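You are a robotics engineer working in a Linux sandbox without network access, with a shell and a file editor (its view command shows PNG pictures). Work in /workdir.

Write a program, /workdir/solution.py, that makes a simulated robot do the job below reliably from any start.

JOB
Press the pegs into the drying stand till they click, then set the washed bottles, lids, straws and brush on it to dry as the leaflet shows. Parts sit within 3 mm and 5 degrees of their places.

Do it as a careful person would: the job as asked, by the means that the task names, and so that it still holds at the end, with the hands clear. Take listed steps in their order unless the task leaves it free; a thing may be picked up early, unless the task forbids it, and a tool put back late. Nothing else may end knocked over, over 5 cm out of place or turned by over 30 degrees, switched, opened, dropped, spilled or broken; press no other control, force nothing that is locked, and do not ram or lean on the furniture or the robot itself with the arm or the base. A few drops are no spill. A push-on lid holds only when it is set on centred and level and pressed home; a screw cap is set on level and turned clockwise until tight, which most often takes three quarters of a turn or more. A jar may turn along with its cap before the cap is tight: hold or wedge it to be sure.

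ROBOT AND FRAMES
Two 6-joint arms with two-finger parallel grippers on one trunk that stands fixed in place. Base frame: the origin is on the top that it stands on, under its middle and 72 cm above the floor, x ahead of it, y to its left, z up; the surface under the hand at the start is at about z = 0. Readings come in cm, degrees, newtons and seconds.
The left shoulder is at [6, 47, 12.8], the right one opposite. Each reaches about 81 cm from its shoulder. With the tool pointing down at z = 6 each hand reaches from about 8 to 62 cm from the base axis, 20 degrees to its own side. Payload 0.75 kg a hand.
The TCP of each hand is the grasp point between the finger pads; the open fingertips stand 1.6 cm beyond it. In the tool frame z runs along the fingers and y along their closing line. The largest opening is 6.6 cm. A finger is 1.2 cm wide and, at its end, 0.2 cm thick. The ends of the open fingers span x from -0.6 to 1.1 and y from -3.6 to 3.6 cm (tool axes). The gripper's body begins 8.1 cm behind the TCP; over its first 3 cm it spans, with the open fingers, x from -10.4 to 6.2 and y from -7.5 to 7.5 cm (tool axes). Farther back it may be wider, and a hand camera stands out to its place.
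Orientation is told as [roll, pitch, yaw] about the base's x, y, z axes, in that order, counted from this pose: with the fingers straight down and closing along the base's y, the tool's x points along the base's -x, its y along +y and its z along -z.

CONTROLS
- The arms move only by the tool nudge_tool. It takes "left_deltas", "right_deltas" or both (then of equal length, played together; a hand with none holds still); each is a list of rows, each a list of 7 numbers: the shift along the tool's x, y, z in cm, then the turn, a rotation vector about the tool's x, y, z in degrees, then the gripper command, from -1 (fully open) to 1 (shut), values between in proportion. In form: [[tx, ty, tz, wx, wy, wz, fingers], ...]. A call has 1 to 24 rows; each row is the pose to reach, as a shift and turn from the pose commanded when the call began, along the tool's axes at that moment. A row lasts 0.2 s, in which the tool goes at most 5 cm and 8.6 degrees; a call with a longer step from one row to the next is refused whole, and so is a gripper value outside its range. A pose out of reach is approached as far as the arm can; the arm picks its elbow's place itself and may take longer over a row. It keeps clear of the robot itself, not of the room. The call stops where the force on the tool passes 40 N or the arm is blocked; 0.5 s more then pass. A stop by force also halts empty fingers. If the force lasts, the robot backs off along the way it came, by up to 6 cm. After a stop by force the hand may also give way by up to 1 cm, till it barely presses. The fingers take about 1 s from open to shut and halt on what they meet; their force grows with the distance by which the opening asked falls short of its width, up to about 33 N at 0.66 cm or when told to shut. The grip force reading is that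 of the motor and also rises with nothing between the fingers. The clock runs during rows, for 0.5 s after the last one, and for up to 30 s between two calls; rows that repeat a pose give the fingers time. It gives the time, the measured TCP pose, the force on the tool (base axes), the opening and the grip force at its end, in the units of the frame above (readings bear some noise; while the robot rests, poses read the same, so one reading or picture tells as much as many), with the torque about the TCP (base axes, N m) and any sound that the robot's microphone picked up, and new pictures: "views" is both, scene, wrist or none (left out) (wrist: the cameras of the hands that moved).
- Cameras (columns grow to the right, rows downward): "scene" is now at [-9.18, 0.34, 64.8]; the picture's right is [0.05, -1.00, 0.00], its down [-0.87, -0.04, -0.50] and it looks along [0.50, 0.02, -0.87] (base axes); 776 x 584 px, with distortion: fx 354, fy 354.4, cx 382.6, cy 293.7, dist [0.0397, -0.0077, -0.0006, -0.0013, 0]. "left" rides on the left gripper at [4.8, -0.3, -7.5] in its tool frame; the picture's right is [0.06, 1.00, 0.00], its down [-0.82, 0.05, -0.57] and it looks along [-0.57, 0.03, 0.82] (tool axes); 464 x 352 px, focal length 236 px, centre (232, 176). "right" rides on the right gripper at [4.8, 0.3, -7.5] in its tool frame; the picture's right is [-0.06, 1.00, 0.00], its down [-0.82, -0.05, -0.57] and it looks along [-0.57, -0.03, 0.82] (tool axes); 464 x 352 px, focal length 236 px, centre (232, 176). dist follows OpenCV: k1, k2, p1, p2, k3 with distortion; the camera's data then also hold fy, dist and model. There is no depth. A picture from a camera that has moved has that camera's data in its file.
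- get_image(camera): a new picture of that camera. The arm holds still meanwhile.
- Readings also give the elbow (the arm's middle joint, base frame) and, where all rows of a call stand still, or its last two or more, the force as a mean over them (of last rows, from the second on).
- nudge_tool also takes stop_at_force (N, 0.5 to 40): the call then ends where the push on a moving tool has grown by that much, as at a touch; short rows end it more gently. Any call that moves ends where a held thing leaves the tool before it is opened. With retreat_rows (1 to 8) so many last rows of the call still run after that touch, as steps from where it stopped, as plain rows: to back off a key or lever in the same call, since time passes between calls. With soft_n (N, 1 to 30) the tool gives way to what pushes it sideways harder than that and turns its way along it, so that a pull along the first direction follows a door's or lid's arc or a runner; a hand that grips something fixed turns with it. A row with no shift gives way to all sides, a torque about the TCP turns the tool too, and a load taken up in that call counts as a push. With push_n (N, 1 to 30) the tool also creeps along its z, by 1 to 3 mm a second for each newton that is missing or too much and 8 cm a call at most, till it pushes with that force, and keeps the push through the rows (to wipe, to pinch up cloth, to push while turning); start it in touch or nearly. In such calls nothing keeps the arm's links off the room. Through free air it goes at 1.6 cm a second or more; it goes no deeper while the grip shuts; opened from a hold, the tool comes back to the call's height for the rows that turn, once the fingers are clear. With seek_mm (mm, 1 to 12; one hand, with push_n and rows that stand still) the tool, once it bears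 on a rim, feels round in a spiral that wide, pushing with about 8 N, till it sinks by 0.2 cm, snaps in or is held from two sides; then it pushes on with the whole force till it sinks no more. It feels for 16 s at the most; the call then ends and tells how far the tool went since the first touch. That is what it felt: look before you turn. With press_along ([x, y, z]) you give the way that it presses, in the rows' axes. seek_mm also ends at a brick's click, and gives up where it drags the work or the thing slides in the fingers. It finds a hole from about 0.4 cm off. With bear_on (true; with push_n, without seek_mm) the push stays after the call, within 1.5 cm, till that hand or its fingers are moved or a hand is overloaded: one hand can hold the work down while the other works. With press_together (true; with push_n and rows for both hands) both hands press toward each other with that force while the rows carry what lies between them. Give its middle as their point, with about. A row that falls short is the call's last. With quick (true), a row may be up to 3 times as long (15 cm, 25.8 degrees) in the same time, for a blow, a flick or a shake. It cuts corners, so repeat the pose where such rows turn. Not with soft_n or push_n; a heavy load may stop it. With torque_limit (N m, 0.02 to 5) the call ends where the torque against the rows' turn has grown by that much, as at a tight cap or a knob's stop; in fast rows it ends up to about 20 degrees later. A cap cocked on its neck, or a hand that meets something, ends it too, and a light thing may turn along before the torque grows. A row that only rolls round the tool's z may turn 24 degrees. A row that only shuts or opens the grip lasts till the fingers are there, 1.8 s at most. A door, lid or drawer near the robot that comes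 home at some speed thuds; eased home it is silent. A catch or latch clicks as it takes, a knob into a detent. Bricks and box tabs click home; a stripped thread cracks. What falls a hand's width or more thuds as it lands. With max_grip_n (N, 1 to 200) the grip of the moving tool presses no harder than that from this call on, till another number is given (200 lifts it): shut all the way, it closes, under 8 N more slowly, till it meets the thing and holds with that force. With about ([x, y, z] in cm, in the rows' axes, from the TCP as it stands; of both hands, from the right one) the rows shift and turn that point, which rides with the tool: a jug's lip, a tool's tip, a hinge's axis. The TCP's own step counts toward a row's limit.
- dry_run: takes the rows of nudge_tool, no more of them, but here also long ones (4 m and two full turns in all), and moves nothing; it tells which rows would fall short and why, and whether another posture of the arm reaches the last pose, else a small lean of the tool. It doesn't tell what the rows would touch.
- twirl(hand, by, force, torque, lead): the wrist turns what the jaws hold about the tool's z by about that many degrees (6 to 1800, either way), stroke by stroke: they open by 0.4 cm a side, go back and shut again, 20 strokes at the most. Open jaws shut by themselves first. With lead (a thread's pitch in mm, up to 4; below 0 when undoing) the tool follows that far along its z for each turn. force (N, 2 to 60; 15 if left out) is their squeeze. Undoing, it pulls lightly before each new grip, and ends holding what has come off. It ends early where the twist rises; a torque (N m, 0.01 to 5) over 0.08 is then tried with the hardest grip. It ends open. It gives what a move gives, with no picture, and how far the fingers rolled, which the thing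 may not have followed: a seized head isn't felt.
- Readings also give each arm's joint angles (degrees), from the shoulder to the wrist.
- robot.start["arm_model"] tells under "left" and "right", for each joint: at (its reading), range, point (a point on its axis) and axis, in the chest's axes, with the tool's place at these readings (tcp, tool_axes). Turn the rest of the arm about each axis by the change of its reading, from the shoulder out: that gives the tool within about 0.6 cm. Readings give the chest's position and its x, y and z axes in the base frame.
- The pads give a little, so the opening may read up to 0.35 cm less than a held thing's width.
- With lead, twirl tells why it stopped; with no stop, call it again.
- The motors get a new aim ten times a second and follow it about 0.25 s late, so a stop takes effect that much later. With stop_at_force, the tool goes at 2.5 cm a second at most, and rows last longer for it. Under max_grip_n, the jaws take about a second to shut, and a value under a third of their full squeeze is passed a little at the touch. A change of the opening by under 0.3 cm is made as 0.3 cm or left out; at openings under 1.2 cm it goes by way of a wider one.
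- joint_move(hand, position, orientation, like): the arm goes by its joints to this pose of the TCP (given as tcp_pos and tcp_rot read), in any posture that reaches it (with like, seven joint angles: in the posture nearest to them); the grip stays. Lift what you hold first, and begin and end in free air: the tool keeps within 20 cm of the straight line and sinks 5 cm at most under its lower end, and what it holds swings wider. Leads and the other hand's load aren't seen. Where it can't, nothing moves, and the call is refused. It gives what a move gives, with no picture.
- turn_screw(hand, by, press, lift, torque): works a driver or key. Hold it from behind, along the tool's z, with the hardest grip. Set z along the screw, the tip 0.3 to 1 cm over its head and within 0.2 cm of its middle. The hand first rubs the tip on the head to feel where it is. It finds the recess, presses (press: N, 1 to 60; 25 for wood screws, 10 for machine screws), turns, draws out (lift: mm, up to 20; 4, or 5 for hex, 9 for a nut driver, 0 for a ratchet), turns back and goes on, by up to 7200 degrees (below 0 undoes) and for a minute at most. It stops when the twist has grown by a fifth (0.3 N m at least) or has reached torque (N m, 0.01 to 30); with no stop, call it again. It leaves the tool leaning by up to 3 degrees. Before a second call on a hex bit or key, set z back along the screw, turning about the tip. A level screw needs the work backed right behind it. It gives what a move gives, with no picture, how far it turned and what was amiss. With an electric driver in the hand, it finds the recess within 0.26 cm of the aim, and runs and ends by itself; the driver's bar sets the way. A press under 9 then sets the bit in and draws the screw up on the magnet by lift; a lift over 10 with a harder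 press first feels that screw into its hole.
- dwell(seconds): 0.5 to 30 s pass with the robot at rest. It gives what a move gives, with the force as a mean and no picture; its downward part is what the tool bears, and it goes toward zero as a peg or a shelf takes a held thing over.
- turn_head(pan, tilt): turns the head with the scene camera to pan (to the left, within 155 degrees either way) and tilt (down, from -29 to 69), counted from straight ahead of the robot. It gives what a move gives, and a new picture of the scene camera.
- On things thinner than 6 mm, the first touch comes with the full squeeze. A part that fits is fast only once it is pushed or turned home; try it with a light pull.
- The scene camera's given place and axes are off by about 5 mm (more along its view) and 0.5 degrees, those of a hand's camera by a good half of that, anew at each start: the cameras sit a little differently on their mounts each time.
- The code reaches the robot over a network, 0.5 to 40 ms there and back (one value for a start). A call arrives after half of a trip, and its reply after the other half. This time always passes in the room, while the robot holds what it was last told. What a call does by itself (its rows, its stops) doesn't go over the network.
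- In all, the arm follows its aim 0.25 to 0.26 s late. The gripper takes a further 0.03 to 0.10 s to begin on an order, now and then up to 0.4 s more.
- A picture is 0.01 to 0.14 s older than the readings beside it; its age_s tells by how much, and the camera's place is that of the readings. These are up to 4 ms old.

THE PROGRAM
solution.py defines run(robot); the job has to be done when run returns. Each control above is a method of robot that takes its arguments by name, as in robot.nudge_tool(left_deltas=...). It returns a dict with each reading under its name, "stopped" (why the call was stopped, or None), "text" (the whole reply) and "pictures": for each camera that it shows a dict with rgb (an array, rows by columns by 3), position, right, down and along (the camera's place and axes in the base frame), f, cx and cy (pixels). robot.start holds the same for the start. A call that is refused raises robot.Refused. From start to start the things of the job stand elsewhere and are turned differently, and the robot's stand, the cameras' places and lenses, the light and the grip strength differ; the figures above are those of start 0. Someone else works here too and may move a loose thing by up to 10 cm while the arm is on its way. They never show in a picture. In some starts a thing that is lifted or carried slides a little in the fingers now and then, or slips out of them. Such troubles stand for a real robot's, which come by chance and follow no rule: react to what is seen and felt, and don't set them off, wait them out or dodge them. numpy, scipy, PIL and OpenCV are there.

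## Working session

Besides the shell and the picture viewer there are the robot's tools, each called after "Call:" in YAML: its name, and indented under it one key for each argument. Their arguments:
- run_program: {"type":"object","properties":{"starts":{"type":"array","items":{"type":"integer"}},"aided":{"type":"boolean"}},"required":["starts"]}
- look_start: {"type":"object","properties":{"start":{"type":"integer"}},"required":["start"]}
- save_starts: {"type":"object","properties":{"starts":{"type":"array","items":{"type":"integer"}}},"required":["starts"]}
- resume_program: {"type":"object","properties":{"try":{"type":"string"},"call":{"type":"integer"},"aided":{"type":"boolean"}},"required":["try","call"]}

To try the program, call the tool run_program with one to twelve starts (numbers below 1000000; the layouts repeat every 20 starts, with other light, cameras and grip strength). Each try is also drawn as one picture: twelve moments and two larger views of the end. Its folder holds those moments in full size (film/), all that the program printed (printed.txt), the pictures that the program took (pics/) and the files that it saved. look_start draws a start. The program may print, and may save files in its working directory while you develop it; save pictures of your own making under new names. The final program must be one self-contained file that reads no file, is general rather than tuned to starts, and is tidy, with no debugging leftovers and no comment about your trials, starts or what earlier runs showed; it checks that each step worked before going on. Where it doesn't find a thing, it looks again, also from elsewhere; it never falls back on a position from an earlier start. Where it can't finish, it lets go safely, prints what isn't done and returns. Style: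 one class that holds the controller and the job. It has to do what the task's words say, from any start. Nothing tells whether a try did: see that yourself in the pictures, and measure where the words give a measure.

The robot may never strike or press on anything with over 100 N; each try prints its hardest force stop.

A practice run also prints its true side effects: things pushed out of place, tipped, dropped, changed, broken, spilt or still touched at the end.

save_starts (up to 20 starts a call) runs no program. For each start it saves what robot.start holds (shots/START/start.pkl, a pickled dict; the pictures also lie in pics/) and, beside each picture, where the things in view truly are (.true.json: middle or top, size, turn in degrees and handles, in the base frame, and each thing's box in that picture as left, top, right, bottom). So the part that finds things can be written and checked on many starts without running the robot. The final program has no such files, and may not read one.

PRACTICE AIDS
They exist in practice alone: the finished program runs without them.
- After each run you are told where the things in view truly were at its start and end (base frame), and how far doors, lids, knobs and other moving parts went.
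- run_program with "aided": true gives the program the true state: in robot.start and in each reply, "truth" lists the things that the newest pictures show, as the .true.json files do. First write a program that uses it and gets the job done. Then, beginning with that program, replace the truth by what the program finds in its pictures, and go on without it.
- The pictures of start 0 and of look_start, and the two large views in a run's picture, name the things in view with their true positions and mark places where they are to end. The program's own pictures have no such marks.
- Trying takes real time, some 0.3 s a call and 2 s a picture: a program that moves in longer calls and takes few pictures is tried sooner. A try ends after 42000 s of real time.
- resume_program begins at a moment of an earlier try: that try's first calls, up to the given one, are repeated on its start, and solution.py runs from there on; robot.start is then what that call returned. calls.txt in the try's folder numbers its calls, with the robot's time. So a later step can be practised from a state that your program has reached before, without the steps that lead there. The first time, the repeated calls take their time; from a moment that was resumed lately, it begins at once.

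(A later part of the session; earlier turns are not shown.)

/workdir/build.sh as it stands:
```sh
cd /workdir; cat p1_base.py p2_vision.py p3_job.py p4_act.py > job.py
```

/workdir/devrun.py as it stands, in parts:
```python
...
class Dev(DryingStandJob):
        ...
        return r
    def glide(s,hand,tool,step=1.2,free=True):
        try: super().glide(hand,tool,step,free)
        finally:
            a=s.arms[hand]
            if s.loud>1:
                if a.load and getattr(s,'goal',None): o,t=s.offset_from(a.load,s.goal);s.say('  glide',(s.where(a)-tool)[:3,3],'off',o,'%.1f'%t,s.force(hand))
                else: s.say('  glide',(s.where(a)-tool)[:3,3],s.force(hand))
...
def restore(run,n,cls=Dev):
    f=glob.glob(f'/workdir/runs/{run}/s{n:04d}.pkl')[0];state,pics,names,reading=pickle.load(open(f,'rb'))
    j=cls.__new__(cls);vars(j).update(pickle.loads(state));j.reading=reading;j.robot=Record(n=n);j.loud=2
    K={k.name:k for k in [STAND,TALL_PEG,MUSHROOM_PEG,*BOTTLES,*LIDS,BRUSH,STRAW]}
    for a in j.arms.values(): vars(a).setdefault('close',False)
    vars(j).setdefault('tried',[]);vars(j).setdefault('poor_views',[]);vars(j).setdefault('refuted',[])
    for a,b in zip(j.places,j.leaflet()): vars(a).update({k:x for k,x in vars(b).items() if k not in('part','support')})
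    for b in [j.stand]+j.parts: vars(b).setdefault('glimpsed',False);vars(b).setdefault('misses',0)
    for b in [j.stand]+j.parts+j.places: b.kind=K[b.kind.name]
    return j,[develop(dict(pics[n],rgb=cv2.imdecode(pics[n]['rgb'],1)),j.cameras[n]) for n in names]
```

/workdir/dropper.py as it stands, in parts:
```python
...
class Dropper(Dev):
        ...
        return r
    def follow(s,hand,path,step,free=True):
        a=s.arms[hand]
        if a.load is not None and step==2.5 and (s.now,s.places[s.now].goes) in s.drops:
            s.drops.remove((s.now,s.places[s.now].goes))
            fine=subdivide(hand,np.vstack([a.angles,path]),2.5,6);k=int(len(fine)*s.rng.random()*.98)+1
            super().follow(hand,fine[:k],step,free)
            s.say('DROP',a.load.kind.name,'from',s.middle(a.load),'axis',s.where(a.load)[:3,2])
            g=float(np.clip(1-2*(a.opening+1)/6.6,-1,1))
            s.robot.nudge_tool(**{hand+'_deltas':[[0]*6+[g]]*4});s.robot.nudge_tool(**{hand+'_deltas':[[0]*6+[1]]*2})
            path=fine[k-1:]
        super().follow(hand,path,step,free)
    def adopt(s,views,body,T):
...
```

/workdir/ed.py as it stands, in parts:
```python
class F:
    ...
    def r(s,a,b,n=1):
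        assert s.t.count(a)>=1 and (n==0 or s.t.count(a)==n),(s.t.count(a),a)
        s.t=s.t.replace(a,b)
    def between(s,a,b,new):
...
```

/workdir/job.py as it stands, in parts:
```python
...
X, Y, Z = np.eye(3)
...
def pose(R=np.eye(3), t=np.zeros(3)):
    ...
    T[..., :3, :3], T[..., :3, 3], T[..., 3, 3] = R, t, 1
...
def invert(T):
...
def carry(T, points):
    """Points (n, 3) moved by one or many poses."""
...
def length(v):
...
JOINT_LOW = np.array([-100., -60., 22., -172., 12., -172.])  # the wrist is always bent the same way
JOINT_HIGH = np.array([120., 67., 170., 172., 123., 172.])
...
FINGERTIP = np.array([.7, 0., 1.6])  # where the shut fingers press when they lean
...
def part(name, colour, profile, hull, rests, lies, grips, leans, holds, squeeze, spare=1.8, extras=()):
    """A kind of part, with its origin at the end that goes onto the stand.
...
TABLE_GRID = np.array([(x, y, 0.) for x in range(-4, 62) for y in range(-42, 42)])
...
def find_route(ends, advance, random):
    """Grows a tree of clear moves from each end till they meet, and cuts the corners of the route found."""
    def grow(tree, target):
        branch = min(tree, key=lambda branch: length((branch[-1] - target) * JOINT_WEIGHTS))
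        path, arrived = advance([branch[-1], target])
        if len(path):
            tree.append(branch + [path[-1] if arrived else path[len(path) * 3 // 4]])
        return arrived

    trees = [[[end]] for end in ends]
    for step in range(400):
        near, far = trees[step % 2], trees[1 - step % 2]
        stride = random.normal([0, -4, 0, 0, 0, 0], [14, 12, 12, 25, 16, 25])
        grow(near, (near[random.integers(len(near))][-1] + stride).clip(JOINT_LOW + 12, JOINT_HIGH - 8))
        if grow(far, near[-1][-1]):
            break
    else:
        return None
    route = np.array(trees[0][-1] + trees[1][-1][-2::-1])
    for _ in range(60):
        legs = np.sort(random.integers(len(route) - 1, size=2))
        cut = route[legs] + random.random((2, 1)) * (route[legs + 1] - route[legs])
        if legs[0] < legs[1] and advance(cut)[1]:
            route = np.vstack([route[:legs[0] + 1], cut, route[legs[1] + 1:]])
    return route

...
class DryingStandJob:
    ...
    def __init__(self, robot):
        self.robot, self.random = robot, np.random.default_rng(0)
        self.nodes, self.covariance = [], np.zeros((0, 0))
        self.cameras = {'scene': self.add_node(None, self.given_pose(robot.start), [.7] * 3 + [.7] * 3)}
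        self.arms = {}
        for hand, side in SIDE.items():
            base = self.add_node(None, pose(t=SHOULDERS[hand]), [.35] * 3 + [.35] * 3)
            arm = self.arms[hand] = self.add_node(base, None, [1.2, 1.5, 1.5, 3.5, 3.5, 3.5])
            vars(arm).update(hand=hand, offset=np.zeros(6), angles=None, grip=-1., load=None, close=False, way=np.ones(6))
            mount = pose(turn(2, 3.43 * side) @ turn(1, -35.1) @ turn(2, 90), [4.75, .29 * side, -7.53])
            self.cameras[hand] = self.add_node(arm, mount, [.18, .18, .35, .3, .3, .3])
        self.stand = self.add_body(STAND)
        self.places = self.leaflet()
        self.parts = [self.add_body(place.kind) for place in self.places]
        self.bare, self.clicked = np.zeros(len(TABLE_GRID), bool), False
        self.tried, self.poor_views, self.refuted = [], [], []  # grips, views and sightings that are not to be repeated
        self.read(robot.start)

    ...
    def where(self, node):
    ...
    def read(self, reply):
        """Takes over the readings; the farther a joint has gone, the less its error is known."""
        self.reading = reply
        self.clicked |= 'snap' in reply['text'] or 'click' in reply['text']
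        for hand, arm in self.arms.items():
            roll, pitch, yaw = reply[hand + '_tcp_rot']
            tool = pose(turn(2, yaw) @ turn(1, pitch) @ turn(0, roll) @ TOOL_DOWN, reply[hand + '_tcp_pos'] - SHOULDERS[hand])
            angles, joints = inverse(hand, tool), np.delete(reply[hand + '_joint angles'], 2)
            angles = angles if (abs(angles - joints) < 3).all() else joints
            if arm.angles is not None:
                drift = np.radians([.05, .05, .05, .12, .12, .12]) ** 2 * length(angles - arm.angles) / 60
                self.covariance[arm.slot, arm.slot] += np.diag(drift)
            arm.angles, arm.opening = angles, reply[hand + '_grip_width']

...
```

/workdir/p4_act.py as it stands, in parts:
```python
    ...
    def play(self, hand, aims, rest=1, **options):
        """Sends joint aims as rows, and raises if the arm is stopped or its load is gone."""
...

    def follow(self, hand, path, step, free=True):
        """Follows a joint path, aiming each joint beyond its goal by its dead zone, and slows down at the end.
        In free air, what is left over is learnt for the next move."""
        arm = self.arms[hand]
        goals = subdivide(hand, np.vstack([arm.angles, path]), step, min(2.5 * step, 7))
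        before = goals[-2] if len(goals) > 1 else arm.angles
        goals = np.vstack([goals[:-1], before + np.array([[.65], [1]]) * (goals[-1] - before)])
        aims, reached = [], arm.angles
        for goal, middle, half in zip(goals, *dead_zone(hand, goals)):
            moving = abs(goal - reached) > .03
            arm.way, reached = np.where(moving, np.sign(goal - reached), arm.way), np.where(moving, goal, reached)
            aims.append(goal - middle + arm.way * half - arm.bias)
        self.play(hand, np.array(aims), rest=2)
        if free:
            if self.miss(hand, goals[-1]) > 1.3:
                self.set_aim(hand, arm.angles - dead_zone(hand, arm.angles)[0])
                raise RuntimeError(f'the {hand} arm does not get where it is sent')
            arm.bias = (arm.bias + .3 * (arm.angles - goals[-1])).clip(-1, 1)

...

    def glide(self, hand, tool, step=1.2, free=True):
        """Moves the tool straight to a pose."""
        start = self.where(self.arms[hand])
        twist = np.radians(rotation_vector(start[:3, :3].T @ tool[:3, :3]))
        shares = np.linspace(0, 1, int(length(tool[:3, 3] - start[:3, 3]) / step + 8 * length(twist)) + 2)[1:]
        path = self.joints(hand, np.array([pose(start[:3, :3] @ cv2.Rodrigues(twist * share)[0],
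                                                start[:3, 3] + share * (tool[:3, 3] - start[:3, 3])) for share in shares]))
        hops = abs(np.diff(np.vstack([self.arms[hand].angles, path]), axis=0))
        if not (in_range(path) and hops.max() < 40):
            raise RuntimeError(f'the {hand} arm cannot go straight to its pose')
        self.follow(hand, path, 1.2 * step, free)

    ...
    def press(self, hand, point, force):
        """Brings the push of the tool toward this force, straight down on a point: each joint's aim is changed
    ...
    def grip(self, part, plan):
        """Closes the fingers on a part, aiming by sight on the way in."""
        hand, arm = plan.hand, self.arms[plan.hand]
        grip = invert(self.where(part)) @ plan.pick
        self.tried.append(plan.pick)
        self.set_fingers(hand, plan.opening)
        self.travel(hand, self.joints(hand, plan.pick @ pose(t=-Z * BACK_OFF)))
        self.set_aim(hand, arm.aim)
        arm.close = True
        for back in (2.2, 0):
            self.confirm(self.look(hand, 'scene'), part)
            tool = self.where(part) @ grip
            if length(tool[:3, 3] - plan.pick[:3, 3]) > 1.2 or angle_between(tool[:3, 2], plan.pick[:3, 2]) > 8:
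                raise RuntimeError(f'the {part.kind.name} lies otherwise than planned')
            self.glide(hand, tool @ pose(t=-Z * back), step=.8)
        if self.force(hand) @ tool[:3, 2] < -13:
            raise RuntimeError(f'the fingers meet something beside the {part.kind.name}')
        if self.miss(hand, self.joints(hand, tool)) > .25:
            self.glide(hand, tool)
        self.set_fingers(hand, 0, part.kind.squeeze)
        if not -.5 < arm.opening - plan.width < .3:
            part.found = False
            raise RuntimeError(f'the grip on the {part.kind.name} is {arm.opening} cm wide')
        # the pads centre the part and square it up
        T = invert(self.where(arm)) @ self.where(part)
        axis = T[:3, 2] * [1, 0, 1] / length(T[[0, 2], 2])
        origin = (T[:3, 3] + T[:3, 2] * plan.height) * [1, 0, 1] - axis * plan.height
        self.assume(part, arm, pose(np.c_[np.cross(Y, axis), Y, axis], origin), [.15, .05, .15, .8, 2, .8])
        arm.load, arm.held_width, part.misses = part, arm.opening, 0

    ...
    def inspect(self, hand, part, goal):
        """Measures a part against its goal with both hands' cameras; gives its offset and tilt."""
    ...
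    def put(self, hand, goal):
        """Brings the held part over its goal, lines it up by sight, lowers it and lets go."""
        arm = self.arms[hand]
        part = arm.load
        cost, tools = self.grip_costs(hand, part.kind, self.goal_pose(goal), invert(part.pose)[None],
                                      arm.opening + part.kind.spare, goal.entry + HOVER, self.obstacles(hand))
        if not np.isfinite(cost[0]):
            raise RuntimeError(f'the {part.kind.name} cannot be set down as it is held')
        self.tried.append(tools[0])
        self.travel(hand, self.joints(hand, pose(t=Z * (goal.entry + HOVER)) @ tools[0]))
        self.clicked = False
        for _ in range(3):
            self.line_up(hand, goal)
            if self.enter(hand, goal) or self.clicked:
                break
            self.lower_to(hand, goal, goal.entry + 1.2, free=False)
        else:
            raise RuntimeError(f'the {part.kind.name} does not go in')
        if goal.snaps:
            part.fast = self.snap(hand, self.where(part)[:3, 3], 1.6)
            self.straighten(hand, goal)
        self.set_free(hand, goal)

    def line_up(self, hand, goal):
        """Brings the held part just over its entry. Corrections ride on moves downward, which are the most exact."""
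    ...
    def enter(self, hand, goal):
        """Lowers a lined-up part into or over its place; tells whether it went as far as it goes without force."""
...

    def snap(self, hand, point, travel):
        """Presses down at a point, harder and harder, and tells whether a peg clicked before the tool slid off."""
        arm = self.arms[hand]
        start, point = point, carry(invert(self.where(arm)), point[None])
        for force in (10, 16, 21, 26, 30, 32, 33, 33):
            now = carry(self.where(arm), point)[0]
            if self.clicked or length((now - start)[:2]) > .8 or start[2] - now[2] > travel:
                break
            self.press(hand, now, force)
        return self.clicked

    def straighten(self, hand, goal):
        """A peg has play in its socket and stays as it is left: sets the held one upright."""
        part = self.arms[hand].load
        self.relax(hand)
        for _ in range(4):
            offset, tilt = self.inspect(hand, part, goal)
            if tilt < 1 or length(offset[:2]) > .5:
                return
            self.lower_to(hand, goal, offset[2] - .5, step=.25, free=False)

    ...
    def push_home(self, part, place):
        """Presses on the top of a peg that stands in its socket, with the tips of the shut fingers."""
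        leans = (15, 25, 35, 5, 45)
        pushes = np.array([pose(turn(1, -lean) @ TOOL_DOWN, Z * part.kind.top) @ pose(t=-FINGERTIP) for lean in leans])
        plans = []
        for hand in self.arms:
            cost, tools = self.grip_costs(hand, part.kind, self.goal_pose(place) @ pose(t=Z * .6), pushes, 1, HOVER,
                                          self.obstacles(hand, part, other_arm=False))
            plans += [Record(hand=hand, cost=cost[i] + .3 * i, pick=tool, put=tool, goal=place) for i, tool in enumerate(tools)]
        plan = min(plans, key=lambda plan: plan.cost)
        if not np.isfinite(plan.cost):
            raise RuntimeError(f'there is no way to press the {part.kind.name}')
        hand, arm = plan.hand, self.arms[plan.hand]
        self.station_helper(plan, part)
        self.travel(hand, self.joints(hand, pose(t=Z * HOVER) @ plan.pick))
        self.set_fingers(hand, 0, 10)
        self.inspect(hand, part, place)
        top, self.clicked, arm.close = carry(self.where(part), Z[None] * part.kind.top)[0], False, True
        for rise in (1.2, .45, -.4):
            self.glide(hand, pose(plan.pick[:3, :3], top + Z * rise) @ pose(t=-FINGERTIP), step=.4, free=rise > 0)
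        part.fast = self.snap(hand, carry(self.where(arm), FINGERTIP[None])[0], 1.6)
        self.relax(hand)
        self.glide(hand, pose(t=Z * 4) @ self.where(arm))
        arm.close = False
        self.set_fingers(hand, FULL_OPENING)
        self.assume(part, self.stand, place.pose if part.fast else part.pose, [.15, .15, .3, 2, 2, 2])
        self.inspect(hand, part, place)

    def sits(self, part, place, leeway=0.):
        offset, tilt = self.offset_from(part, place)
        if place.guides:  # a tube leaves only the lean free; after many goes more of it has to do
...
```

View /workdir/v/a.png

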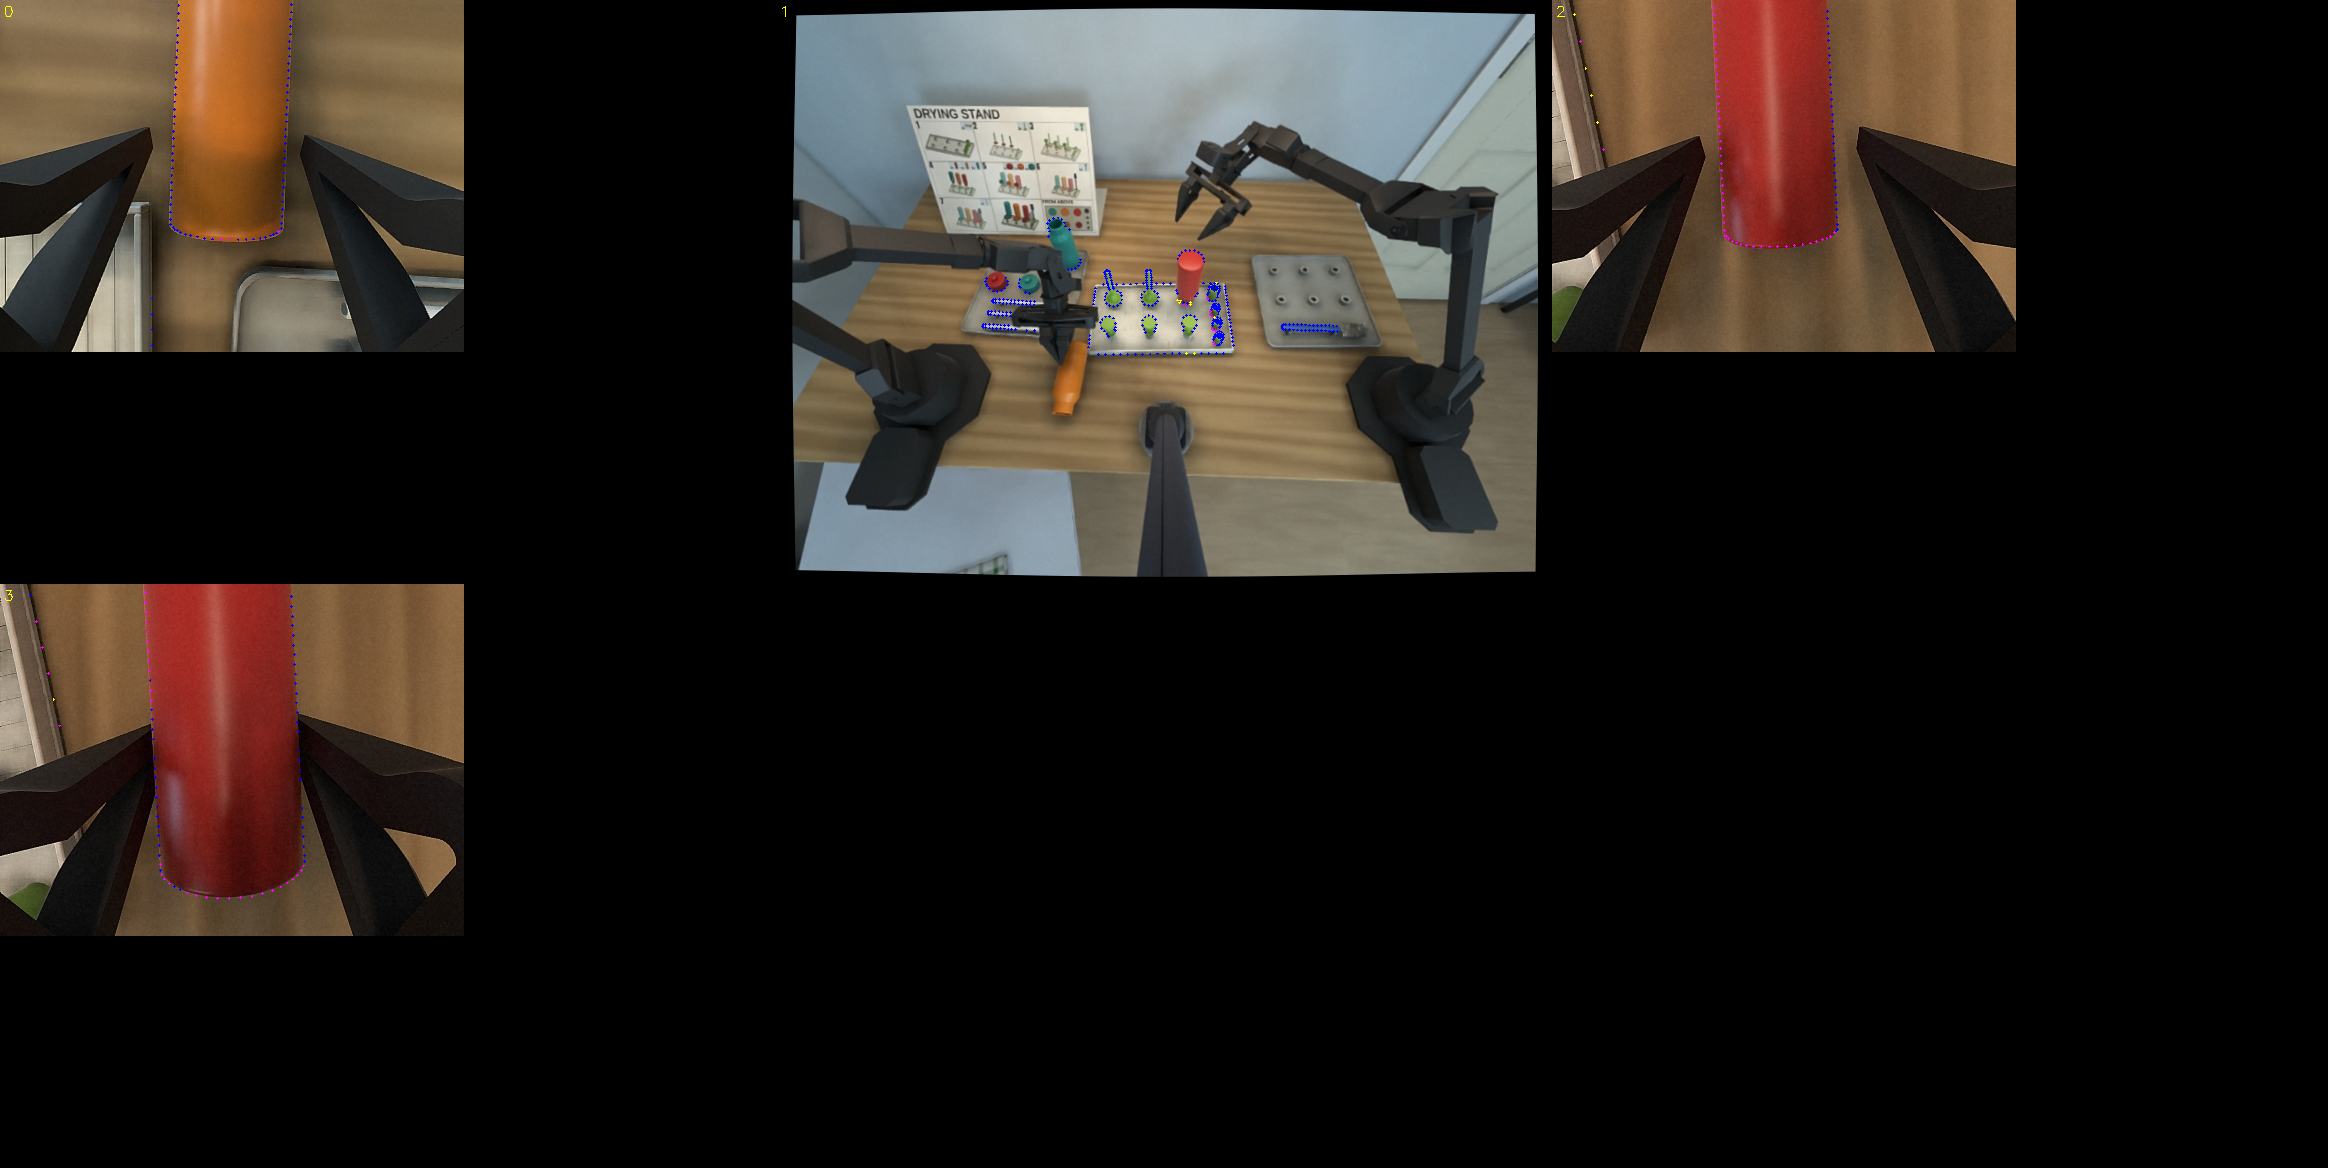

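```bash
cd /workdir; grep -n "teal bottle" runs/026_start312/log.txt | grep -v "  obs \[" | cut -c1-200 | tail -22; grep "DROP\|Setback\|Again" runs/026_start312/log.txt | cut -c1-200; grep "wrong \[('teal b" runs/026_start312/log.txt | head -5 | cut -c1-200
```

```text
14:[33 86s] ADOPT teal bottle [38.65 28.34  7.31] tilt 180 [([39.2, 28.4, 7.4], 0)]
380:[431 948s] PLAN teal bottle left cost 7.9 h 9.5 lean -125 at [38.61 28.35  7.4 ] q [ 54.  24. 110. -55.  76. 134.] [104.   8. 131. -42.  57. -50.] [ 1.03 18.    2.56] 18.7s
397:[454 1008s] FREE teal bottle [-0.07  0.06 -0.11] 0.5 stand [24.85 -0.07] TRUE [-18.39 -16.58   2.6 ] tilt 90
399:[455 1009s] PLAN teal bottle left cost 1.7 h 9.5 lean 55 at [ 7.92 18.09  2.52] q [ 60.  13. 123.  32.  66.  40.] [  36.   11.  113.   64.   61. -115.]  0.6s
425:[489 1083s] FREE teal bottle [-0.01 -0.08  0.07] 0.1 stand [24.84 -0.09] TRUE [-10.63   4.39   9.7 ] tilt 180
713:[861 1873s] CHECK teal bottle False [-0.03 -0.07  0.05] 0.1 TRUE [-11.94   3.31   9.8 ] tilt 167
724:[863 1876s] ADOPT teal bottle [27.63 12.64  9.53] tilt 5 [([28.7, 12.1, 9.8], 167)]
725:[863 1876s] PLAN teal bottle left cost 2.6 h 9.5 lean 55 at [27.63 12.64  9.5 ] q [ 83.  11. 116. -67.  68. 124.] [ 79.  15. 108. -62.  68. 115.]  0.6s
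748:[892 1934s] FREE teal bottle [ 0.05 -0.05  0.06] 2.2 stand [24.82 -0.14] TRUE [-10.83   4.19   9.6 ] tilt 178
756:[910 1992s] CHECK teal bottle True [ 0.02 -0.05  0.08] 2.3 TRUE [-10.83   4.19   9.6 ] tilt 178
DROPS /workdir/runs/026_start312 [(0, 1), (9, 1), (13, 1)]
[48 130s] DROP tall peg from [33.81 -2.63 10.57] axis [ 0.09 -0.1   0.99]
Setback: the tall peg has slipped in the right hand
[505 1121s] DROP red lid from [33.43 35.66 14.93] axis [-0.01  0.19  0.98]
Setback: the red lid has slipped in the left hand
[698 1513s] DROP straw from [32.66  9.23 26.84] axis [ 0.01 -0.51  0.86]
Setback: the straw has slipped in the left hand
Again: the straw cannot be set down as it is held
Setback: the straw lies otherwise than planned
[727 1590s]   obs [('straw', 48.0, 0.56)] wrong [('teal bottle', 16)]
[729 1594s]   obs [('straw', 45.0, 0.58)] wrong [('teal bottle', 16)]
[736 1605s]   obs [('straw', 99.0, 0.84)] wrong [('teal bottle', 16)]
[737 1606s]   obs [] wrong [('teal bottle', 16)]
[744 1624s]   obs [('straw', 76.0, 0.84)] wrong [('teal bottle', 16)]
```

```bash
cd /workdir; cp job.py job_026.py; cat ed.py; python3 - <<'E'
from ed import F
with F('p3_job.py') as f:
    f.r("self.bare, self.clicked = np.zeros(len(TABLE_GRID), bool), False\n",
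        "self.bare = np.zeros(len(TABLE_GRID), bool)\n        self.pressed = None  # the peg last brought to a socket; its click may be told in a later reply\n")
    f.r("""        self.clicked |= 'snap' in reply['text'] or 'click' in reply['text']
""","""        if self.pressed is not None and ('snap' in reply['text'] or 'click' in reply['text']):
            self.pressed.fast = True
""")
with F('p4_act.py') as f:
    f.r("""        self.clicked = False
        for _ in range(3):
            self.line_up(hand, goal)
            if self.enter(hand, goal) or self.clicked:
""","""        self.pressed = part if goal.snaps else None
        for _ in range(3):
            self.line_up(hand, goal)
            if self.enter(hand, goal) or part.fast:
""")
    f.r("""            part.fast = self.snap(hand, self.where(part)[:3, 3], 1.6)
""","""            self.snap(hand, part, self.where(part)[:3, 3])
""")
    f.between("    def snap(self","    def straighten(",'''    def snap(self, hand, peg, point):
        """Presses down at a point, harder and harder, till the peg clicks or the tool slides off. Tells whether it
        came to the full force."""
        arm = self.arms[hand]
        start, point = point, carry(invert(self.where(arm)), point[None])
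        for force in (10, 16, 21, 26, 30, 32, 33, 33):
            now = carry(self.where(arm), point)[0]
            if peg.fast or length((now - start)[:2]) > .8 or start[2] - now[2] > 1.6:
                return False
            self.press(hand, now, force)
        return True

''')
    f.r("top, self.clicked, arm.close = carry(self.where(part), Z[None] * part.kind.top)[0], False, True",
        "top, self.pressed, arm.close = carry(self.where(part), Z[None] * part.kind.top)[0], part, True")
    f.r("part.fast = self.snap(hand, carry(self.where(arm), FINGERTIP[None])[0], 1.6)","firm = self.snap(hand, part, carry(self.where(arm), FINGERTIP[None])[0])")
    f.r("""[.15, .15, .3, 2, 2, 2])
        self.inspect(hand, part, place)
""","""[.15, .15, .3, 2, 2, 2])
        offset, _ = self.inspect(hand, part, place)
        if firm and part.misses > 1 and offset[2] < .1:  # right down after repeated full presses: its click was missed
            part.fast = True
""")
    f.r("def follow(self, hand, path, step, free=True):","def follow(self, hand, path, step, free=True, **options):")
    f.r("self.play(hand, np.array(aims), rest=2)","self.play(hand, np.array(aims), rest=2, **options)")
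    f.r("def glide(self, hand, tool, step=1.2, free=True):","def glide(self, hand, tool, step=1.2, free=True, **options):")
    f.r("self.follow(hand, path, 1.2 * step, free)","self.follow(hand, path, 1.2 * step, free, **options)")
    f.r("self.glide(hand, tool @ pose(t=-Z * back), step=.8)","self.glide(hand, tool @ pose(t=-Z * back), step=.8, stop_at_force=25)")
with F('p2_vision.py') as f:
    f.r("""    trees = [[[end]] for end in ends]
""","""    trees = [[[end]] for end in ends]
    low, high = JOINT_LOW + [12, 12, 35, 12, 12, 12], JOINT_HIGH - 8  # with a straight elbow the force reads wildly
""")
    f.r(".clip(JOINT_LOW + 12, JOINT_HIGH - 8))",".clip(low, high))")
for n in ('devrun.py','dropper.py'):
    s=open(n).read()
    s=s.replace("def glide(s,hand,tool,step=1.2,free=True):","def glide(s,hand,tool,step=1.2,free=True,**o):").replace("super().glide(hand,tool,step,free)","super().glide(hand,tool,step,free,**o)")
    s=s.replace("def follow(s,hand,path,step,free=True):","def follow(s,hand,path,step,free=True,**o):").replace("super().follow(hand,path,step,free)","super().follow(hand,path,step,free,**o)")
    s=s.replace("vars(j).setdefault('tried',[]);","vars(j).setdefault('pressed',None);vars(j).setdefault('tried',[]);")
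    open(n,'w').write(s)
E
sh build.sh; grep -n "clicked" job.py; sed -n 1,300p p2_vision.py
```

```text
class F:
    def __init__(s,n): s.n=n;s.t=open(n).read()
    def __enter__(s): return s
    def __exit__(s,e,*a):
        if not e: open(s.n,'w').write(s.t)
    def r(s,a,b,n=1):
        assert s.t.count(a)>=1 and (n==0 or s.t.count(a)==n),(s.t.count(a),a)
        s.t=s.t.replace(a,b)
    def between(s,a,b,new):
        i=s.t.index(a);k=s.t.index(b,i) if b else len(s.t);s.t=s.t[:i]+new+s.t[k:]

# ---------------------------------------------------------------- pictures

# For each colour: a mix of red, green and blue that falls off at the edge of such a thing.
MIX = {GREEN: (-.5, 1, -.5), TEAL: (-1, .5, .5), ORANGE: (.55, 0, -1), RED: (.6, -1.1, .5), BLUE: (-.5, -.5, 1),
       WHITE: (.1, .3, .6), SHADED: (-.15, .3, .85), DARK: (-.3, -.5, -.2), PALE: (-.65, 0, 1)}
# Middle and half width of the hue, and the least saturation.
HUES = {GREEN: (92, 34, .33), TEAL: (176, 22, .3), ORANGE: (26, 13, .66), RED: (356, 16, .42), BLUE: (220, 18, .42)}
# Of two colours that meet, the one of higher rank is searched for.
RANK = np.array([0, 3, 3, 2, 3, 3, 1, 4, 0, 0, 0])
CORNERS = np.array([[x, y, z] for x in (-1, 1) for y in (-1, 1) for z in (0, 1)], float)
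# The edges of a finger that its camera sees, as (x, y from the pad, z), and a point inside the finger.
FINGER_EDGES = np.array([[(-.18, 0, 1.6), (-.87, 0, -2.5)], [(.83, 0, 1.6), (-.18, 0, 1.6)],
                         [(.83, .13, 1.6), (1.52, 1.21, -1.5)]])
FINGER_INSIDE = np.array([.5, .5, 0])


def develop(picture, node):
    """A picture without lens distortion, as maps of how much each pixel is like each colour."""
    f, c = np.array([picture['f'], picture.get('fy', picture['f'])]), np.array([picture['cx'], picture['cy']])
    rgb = picture['rgb']
    if 'dist' in picture:
        rgb = cv2.undistort(rgb, np.array([[f[0], 0, c[0]], [0, f[1], c[1]], Z]), np.array(picture['dist'], float))
    smooth = cv2.GaussianBlur(rgb.astype(np.float32), (0, 0), .6)
    hue, saturation, value = cv2.split(cv2.cvtColor(smooth, cv2.COLOR_RGB2HSV))
    like = {}
    for colour, (middle, half, least) in HUES.items():
        like[colour] = (((half - abs((hue - middle + 180) % 360 - 180)) / 6 + .5).clip(0, 1)
                        * ((saturation - least) / .12 + .5).clip(0, 1) * ((value * saturation - 10) / 8).clip(0, 1))
    like[PALE] = like[WHITE] = like[SHADED] = ((.34 - saturation) / .12 + .5).clip(0, 1) * ((value - 50) / 20).clip(0, 1)
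    return Record(node=node, f=f, c=c, size=np.array(rgb.shape[1::-1]), rgb=rgb, like=like, value=value,
                  level={colour: smooth @ np.float32(mix) for colour, mix in MIX.items()},
                  black=np.float32((value < 62) & (saturation < .4)),
                  wood=np.float32((abs(hue - 33) < 14) & (abs(saturation - .48) < .17)))


def sample(image, uv):
    flat = uv.reshape(len(uv), -1, 2).astype(np.float32)
    return cv2.remap(image, flat, None, cv2.INTER_LINEAR, borderMode=cv2.BORDER_REPLICATE).reshape(uv.shape[:-1])


def project(view, points):
    """Pixels and depths of points."""
    local = (points - view.t) @ view.R
    return local[..., :2] / np.maximum(local[..., 2:], .5) * view.f + view.c, local[..., 2]


def in_frame(view, points):
    uv, depth = project(view, points)
    return (depth > 2) & ((uv > 4) & (uv < view.size - 5)).all(-1)


def rays(view, uv):
    return np.c_[(uv - view.c) / view.f, np.ones(len(uv))] @ view.R.T


def on_level(view, uv, height):
    direction = rays(view, uv)
    return view.t + direction * (height - view.t[2]) / np.minimum(direction[:, 2:], -1e-3)


def stage(view, kind, T, owner=None):
    """The solids of a thing at the pose T that may show in a view, each with its box in the picture."""
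    staged = []
    for shape in kind.solids:
        frame, width = T @ pose(t=shape.at), shape.r.max()
        uv, depth = project(view, carry(frame, CORNERS * [width, width, np.ptp(shape.h)] + Z * shape.h.min()))
        if depth.max() > 1 and (uv.max(0) > -40).all() and (uv.min(0) < view.size + 40).all():
            staged.append(Record(shape=shape, frame=frame, eye=(view.t - frame[:3, 3]) @ frame[:3, :3], owner=owner,
                                 low=uv.min(0), high=uv.max(0), scale=view.f[0] / max(depth.mean(), 4)))
    return staged


def cast(view, uv, staged):
    """Depth and colour of the nearest staged solid at each pixel."""
    directions, depth, colour = rays(view, uv), np.full(len(uv), 1e3), np.zeros(len(uv), int)
    for item in staged:
        inside = np.flatnonzero(((uv >= item.low) & (uv <= item.high)).all(1))
        if not len(inside):
            continue
        shape, eye, d = item.shape, item.eye, directions[inside] @ item.frame[:3, :3]
        start, slope = shape.h[:-1], shape.dr / shape.dh
        radius = shape.r[:-1] + slope * (eye[2] - start)
        a = (d[:, :2] ** 2).sum(1)[:, None] - (slope * d[:, 2:]) ** 2
        b = (d[:, :2] @ eye[:2])[:, None] - slope * radius * d[:, 2:]
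        square = b * b - a * (eye[:2] @ eye[:2] - radius ** 2)
        root = np.sqrt(square.clip(0))
        t = np.stack([-b - root, -b + root]) / np.where(abs(a) < 1e-12, 1e-12, a)
        along = (eye[2] + t * d[:, 2:] - start) / shape.dh
        t = np.where((square > 0) & (t > .5) & (along >= 0) & (along <= 1), t, 1e3).min(0)
        nearer = t.min(1) < depth[inside]
        depth[inside[nearer]], colour[inside[nearer]] = t.min(1)[nearer], shape.colour[t.argmin(1)[nearer]]
    return depth, colour


def outline(item, gap):
    """Points and tangents on the rims and flanks where a staged solid may show an edge."""
    shape, eye = item.shape, item.eye
    away, toward = np.hypot(eye[0], eye[1]) + 1e-9, np.arctan2(eye[1], eye[0])
    swing = shape.dh * away
    facing = -shape.dr * (eye[2] - shape.h[:-1]) - shape.dh * shape.r[:-1]
    points, tangents = [np.zeros((0, 3))], [np.zeros((0, 3))]
    for i in np.flatnonzero(shape.r > .05):
        count = int(np.clip(2 * np.pi * shape.r[i] * item.scale / gap, 10, 48))
        angle = (np.arange(count) + .5) * 2 * np.pi / count
        below, above = (swing[k] * np.cos(angle) + facing[k] > 0 for k in (i - 1, i))
        angle = angle[(below | above) if shape.colour[i - 1] != shape.colour[i] else below != above] + toward
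        c, s = np.cos(angle), np.sin(angle)
        points.append(np.c_[shape.r[i] * c, shape.r[i] * s, 0 * c + shape.h[i]])
        tangents.append(np.c_[-s, c, 0 * c])
    for k in np.flatnonzero(abs(facing) < abs(swing)):
        count = int(min(shape.slant[k] * item.scale / gap + .5, 32))
        share = (np.arange(count)[:, None] + .5) / max(count, 1)
        for angle in toward + np.arccos(-facing[k] / swing[k]) * np.array([1, -1]):
            radial = X * np.cos(angle) + Y * np.sin(angle)
            along = radial * shape.dr[k] + Z * shape.dh[k]
            points.append(radial * shape.r[k] + Z * shape.h[k] + share * along)
            tangents.append(np.tile(along, (count, 1)))
    return carry(item.frame, np.vstack(points)), np.vstack(tangents) @ item.frame[:3, :3].T


def picture_normals(view, points, tangents):
    normals = (np.cross(tangents, points - view.t) @ view.R)[:, :2]
    return normals / (length(normals)[:, None] + 1e-12)


def select(edges, keep):
    return Record(**{name: values[keep] for name, values in vars(edges).items()})


def join(groups):
    return Record(**{name: np.concatenate([vars(edges)[name] for edges in groups]) for name in vars(groups[0])})


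def solid_edges(view, staged, owners, gap=4.):
    """Visible points where a colour of the owners' solids ends, with outward normals in the picture."""
    points, tangents, owner = [np.zeros((0, 3))], [np.zeros((0, 3))], []
    for item in staged:
        if item.owner in owners:
            on, along = outline(item, gap)
            points.append(on)
            tangents.append(along)
            owner += [item.owner] * len(on)
    points, tangents = np.vstack(points), np.vstack(tangents)
    normals, (uv, depth) = picture_normals(view, points, tangents), project(view, points)
    probes = np.vstack([uv + step * normals for step in (-.1, .1, -1.6, 1.6)])
    nearest, colours = (values.reshape(4, len(uv)) for values in cast(view, probes, staged))
    flip = RANK[colours[1]] > RANK[colours[0]]
    inner, outer, far_inner, far_outer = np.where(flip, colours[[1, 0, 3, 2]], colours)
    keep = (in_frame(view, points) & (inner != outer) & (RANK[inner] > 0) & (far_inner == inner) & (far_outer != inner)
            & (abs(nearest[:2].min(0) - depth) < .45) & (colours != BRISTLES).all(0))
    normals = np.where(flip[:, None], -normals, normals)
    # the flank of an upright white thing may be darker than what is behind it
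    inner = np.where((inner == WHITE) & (abs(tangents[:, 2]) > .4 * length(tangents)), SHADED, inner)
    return select(Record(points=points, normals=normals, colour=inner, owner=np.array(owner, int)), keep)


def line_edges(view, lines, inside, colour, owner, count):
    """Edge points along straight lines (n, 2, 3), with their normals turned away from a point inside."""
    along = lines[:, 1:] - lines[:, :1]
    points = (lines[:, :1] + np.linspace(.06, .94, count)[:, None] * along).reshape(-1, 3)
    normals = picture_normals(view, points, np.repeat(along[:, 0], count, 0))
    outward = project(view, points)[0] - project(view, points + .01 * (inside - points))[0]
    normals = normals * np.sign((outward * normals).sum(1))[:, None]
    edges = Record(points=points, normals=normals, colour=np.full(len(points), colour), owner=np.full(len(points), owner))
    return select(edges, in_frame(view, points))


def rim_edges(view, T, owner):
    """The outline of the stand's base: its foot on the sides that face the camera, its rim on the others."""
    corners = np.array([(1, 1), (1, -1), (-1, -1), (-1, 1), (1, 1)]) * STAND_HALF
    eye, lines = carry(invert(T), view.t[None])[0], []
    for a, b in zip(corners, corners[1:]):
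        height = 0 if (eye[:2] - a) @ (a + b) > 0 else STAND_RIM
        lines.append(carry(T, np.array([[*a, height], [*b, height]])))
    return line_edges(view, np.array(lines), T[:3, 3] + Z * STAND_FLOOR, PALE, owner, 18)


def finger_edges(view, tool, opening, owner):
    groups = []
    for mirror in ([1, 1, 1], [1, -1, 1]):
        lines, inside = (carry(tool, (p + Y * opening / 2) * mirror) for p in (FINGER_EDGES, FINGER_INSIDE[None]))
        groups.append(line_edges(view, lines, inside, DARK, owner, 14))
    return join(groups)


def behind_balls(eye, points, middles, radii):
    """Which points a ball hides from the eye; the eye's own housing does not count."""
    distance, middles = length(points - eye), middles - eye
    along = (points - eye) / distance[:, None] @ middles.T
    nearest = np.minimum(along.clip(0), distance[:, None])
    gap = length(middles) ** 2 - 2 * nearest * along + nearest ** 2
    return ((gap < radii ** 2) & (length(middles) > radii + .8)).any(1)


def contrast(view, uv, edges, inset):
    """How much each edge point, tried at the pixels uv (tries, points, 2), looks like such an edge: up to 1."""
    score = np.zeros(uv.shape[:-1])
    for colour in np.unique(edges.colour):
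        chosen = edges.colour == colour
        step = edges.normals[chosen] * inset * (2 if colour == PALE else 1)
        inner, outer = uv[:, chosen] - step, uv[:, chosen] + step
        if colour in (WHITE, DARK):
            ratio = np.log((sample(view.value, inner) + 10) / (sample(view.value, outer) + 10))
            found = -ratio / .5 if colour == DARK else (ratio / .25).clip(-1, 1) * sample(view.like[WHITE], inner)
        elif colour == SHADED:
            ratio = np.log(sample(view.level[colour], inner).clip(10) / sample(view.level[colour], outer).clip(10))
            found = (np.maximum(ratio, -.6 * ratio) / .25).clip(0, 1) * sample(view.like[colour], inner)
        else:
            found = sample(view.like[colour], inner)
            if colour in COLOUR_NAMES:
                band = .4 * view.f[0] / project(view, edges.points[chosen])[1][:, None]
                found = np.maximum(found, .8 * sample(view.like[colour], uv[:, chosen] - edges.normals[chosen] * band))
            found -= sample(view.like[colour], outer)
        score[:, chosen] = found.clip(-.3, 1)
    return score


def best_peak(falls, gate, steps, limit):
    """The step at which a profile falls off most, among those that the gate lets pass, and whether there is one."""
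    peak = (falls[2] >= falls[1:4].max(0)) & (falls[2] > 2.5) & (gate > .35) & (abs(steps) <= limit)
    score = peak * np.sqrt(falls[2].clip(0)) * gate * np.exp(-(steps / limit) ** 2)
    best, rows = score.argmax(1), np.arange(len(score))
    before, top, after = falls[::2, rows, best]
    between = (before - after) / np.minimum(2 * (before + after - 2 * top), -1e-6)
    return steps[best] + between.clip(-.5, .5), score[rows, best] > 0


def find_edges(view, edges, reach):
    """Pixels along each normal to the best edge within reach, and whether there is one."""
    def at(values, outward):
        return np.roll(values, -int(2 * outward), 1)[:, 8:-8]

    def slopes(values):
        return np.array([at(values, shift - 1) - at(values, shift + 1) for shift in (-1, -.5, 0, .5, 1)])

    uv, depth = project(view, edges.points)
    offset, found = np.zeros(len(uv)), np.zeros(len(uv), bool)
    for colour in np.unique(edges.colour):
        chosen = np.flatnonzero(edges.colour == colour)
        normals, limit = edges.normals[chosen, None], reach[chosen, None]
        steps = np.arange(-np.ceil(limit.max()) - 4, np.ceil(limit.max()) + 4.1, .5)
        line, aside = uv[chosen, None] + steps[:, None] * normals, normals[..., ::-1] * [.6, -.6]
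        level, value, like = ((sample(image, line + aside) + sample(image, line - aside)) / 2 for image in (
            view.level[colour], view.value, view.like.get(colour, view.value)))
        falls, brighter, steps = slopes(level), at(value, -1.5) / at(value, 1.5).clip(1), steps[8:-8]
        if colour == DARK:
            gate = ((.75 - brighter) / .15).clip(0, 1)
        elif colour == SHADED:
            ratio = np.log(at(level, -1.5).clip(10) / at(level, 1.5).clip(10))
            falls, gate = falls * np.sign(ratio), at(like, -1.5) * ((np.maximum(ratio, -.7 * ratio) - .04) / .1).clip(0, 1)
        else:
            gate = np.maximum(at(like, -1.5), at(like, -2))
            if colour in HUES:  # a glossy flank looks pale at its very edge
                gate = np.maximum(gate, .7 * at(like, -4))
            gate *= ((brighter - 1.06) / .1).clip(0, 1) if colour == WHITE else 1 - .8 * at(like, 2)
            if colour != PALE:
                drop = (at(level, -1.5) - at(level, 2)) / (abs(at(level, -1.5)) + 5)
                gate *= (drop / (.15 if colour == WHITE else .5)).clip(0, 1)
        offset[chosen], found[chosen] = best_peak(falls, gate, steps, limit)
        if colour in HUES:  # from close by the pale band is wide, and its edge may show in brightness alone
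            band = .6 * view.f[0] / depth[chosen, None, None]
            within = np.max([sample(view.like[colour], line - share * band * normals) for share in (.5, 1)], 0)
            falls = np.maximum(falls, .4 * abs(slopes(value)))
            second, there = best_peak(falls, at(within, 0) * (1 - at(like, 2)) * (band[..., 0] > 7), steps, limit)
            offset[chosen], found[chosen] = np.where(found[chosen], offset[chosen], second), found[chosen] | there
    return offset, found


def pixel_motion(view, points):
    """How the pixels of points move (points, 2, 6) with a twist of the points."""
    local = (points - view.t) @ view.R
    slope = np.concatenate([np.tile(np.eye(2), (len(local), 1, 1)), -local[:, :2, None] / local[:, 2:, None]], 2)
    slope = slope * view.f[:, None] / local[:, 2:, None] @ view.R.T
    return np.concatenate([slope, np.cross(points[:, None], slope)], 2)


def kind_edges(view, kind, T, gap):
    """The edges that a lone thing of this kind would show at the pose T."""
    edges = solid_edges(view, stage(view, kind, T, 0), [0], gap)
    if kind is STAND:
        return join([select(edges, edges.colour == GREEN), rim_edges(view, T, 0)])
    return edges


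def match(view, kind, pixels):
    """For each way that a kind can rest: how well it fits with its anchor on the best of these pixels."""
    results = []
    for tilt in kind.rests:
        reach = 30 if kind is STAND else kind.top * abs(np.sin(np.radians(tilt)))
        for azimuth in np.linspace(0, 180 if kind is STRAW else 360, int(min(5 * reach + 1, 72)), endpoint=False):
            R = pointing(azimuth, tilt)
            anchor = R @ kind.anchor
            spots = on_level(view, pixels, anchor[2] + (0 if kind is STAND else resting_height(kind, tilt) + .5)) - anchor
            middle = spots.mean(0)
            edges = kind_edges(view, kind, pose(R, middle), 6)
            if len(edges.points) < 10:
                continue
            uv = project(view, edges.points + (spots - middle)[:, None])[0]
            score = contrast(view, uv, edges, 2.5 if kind is STRAW else 2).mean(1)
```

```bash
cd /workdir; for f in p1_base.py p2_vision.py p3_job.py p4_act.py; do awk -v f=$f 'length>120{print f":"NR": "length": "$0}' $f; done; python3 - <<'E'
import ast,collections
src=open('job.py').read();t=ast.parse(src)
loads=collections.Counter()
for n in ast.walk(t):
    if isinstance(n,ast.Name) and isinstance(n.ctx,ast.Load): loads[n.id]+=1
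    if isinstance(n,ast.Attribute) and isinstance(n.ctx,ast.Load): loads[n.attr]+=1
for n in ast.walk(t):
    if isinstance(n,ast.FunctionDef):
        if not loads[n.name]: print('unused def',n.name)
        used={m.id for m in ast.walk(n) if isinstance(m,ast.Name) and isinstance(m.ctx,ast.Load)}
        st={m.id for m in ast.walk(n) if isinstance(m,ast.Name) and isinstance(m.ctx,ast.Store)}|{a.arg for a in n.args.args}
        if st-used-{'_','self'}: print('unused in',n.name,st-used-{'_','self'})
for n in t.body:
    if isinstance(n,ast.Assign):
        for m in ast.walk(n):
            if isinstance(m,ast.Name) and isinstance(m.ctx,ast.Store) and not loads[m.id]: print('unused global',m.id)
for n in ast.walk(t):
    if isinstance(n,ast.Attribute) and isinstance(n.ctx,ast.Store) and not loads[n.attr]: print('unused attr',n.attr)
    if isinstance(n,ast.Call) and getattr(n.func,'id',getattr(n.func,'attr',''))in('Record','update'):
        for k in n.keywords:
            if k.arg and not loads[k.arg]: print('unused field',k.arg)
E
```

```text
p2_vision.py:30: 121:     like[PALE] = like[WHITE] = like[SHADED] = ((.34 - saturation) / .12 + .5).clip(0, 1) * ((value - 50) / 20).clip(0, 1)
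p2_vision.py:165: 122:     edges = Record(points=points, normals=normals, colour=np.full(len(points), colour), owner=np.full(len(points), owner))
p2_vision.py:251: 123:             falls, gate = falls * np.sign(ratio), at(like, -1.5) * ((np.maximum(ratio, -.7 * ratio) - .04) / .1).clip(0, 1)
p2_vision.py:294: 122:             spots = on_level(view, pixels, anchor[2] + (0 if kind is STAND else resting_height(kind, tilt) + .5)) - anchor
p3_job.py:22: 122:             vars(arm).update(hand=hand, offset=np.zeros(6), angles=None, grip=-1., load=None, close=False, way=np.ones(6))
p3_job.py:43: 124:         bottles = [place(kind, at, seat + 1.56, seat + TALL_PEG.top, peg) for kind, at, peg in zip(BOTTLES, BACK_ROW, tall)]
p3_job.py:131: 126:             tool = pose(turn(2, yaw) @ turn(1, pitch) @ turn(0, roll) @ TOOL_DOWN, reply[hand + '_tcp_pos'] - SHOULDERS[hand])
p3_job.py:195: 131:         for pixels, count in ((1e3, int(min(12 * spread[0] * spread[1], 5000)) + 300), (3, 600), (1.5, 400), (.7, 400), (.4, 300)):
p3_job.py:198: 132:             score = sum(contrast(view, project(view, edges.points)[0] + np.tensordot(tries, edges.motion @ (root @ ways.T), (1, 2)),
p3_job.py:239: 132:         return {node.number: ((owner == node.number).sum(), good[owner == node.number].sum() / max((owner == node.number).sum(), 1))
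p3_job.py:247: 128:         saved = [(node, name, getattr(node, name)) for node in self.nodes for name in ('pose', 'offset') if hasattr(node, name)]
p3_job.py:307: 153:         keep = ((spots[:, :2] > TABLE_LOW) & (spots[:, :2] < TABLE_HIGH)).all(1) & (spots[:, :2] < LEAFLET_CORNER + (0 if colour == WHITE else 2)).any(1)
p3_job.py:324: 124:             edges = select(edges, (cast(view, uv, view.staged)[0] > depth - 1) & ~self.hidden_by_arms(view.t, edges.points))
p3_job.py:349: 129:                 best = max((guess for patch in patches for guess in guesses[patch]), key=lambda guess: guess.score, default=None)
p4_act.py:41: 122:         angles = np.degrees([np.arctan2(R[2, 1], R[2, 2]), -np.arcsin(R[2, 0].clip(-1, 1)), np.arctan2(R[1, 0], R[0, 0])])
p4_act.py:78: 123:                                                 start[:3, 3] + share * (tool[:3, 3] - start[:3, 3])) for share in shares]))
p4_act.py:189: 122:         cost = posture_cost(postures) + liking(azimuth, elevation, eyes) + length(postures - self.arms[hand].angles) / 300
p4_act.py:222: 129:         cost[(tools[..., 2, 2] > -.2) | (abs(tools[..., 2, 1]) > .55) | ~(abs(postures - postures[0]).max((0, 3)) < 70)] = np.inf
p4_act.py:547: 128:             plans += [Record(hand=hand, cost=cost[i] + .3 * i, pick=tool, put=tool, goal=place) for i, tool in enumerate(tools)]
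unused def __init__
```

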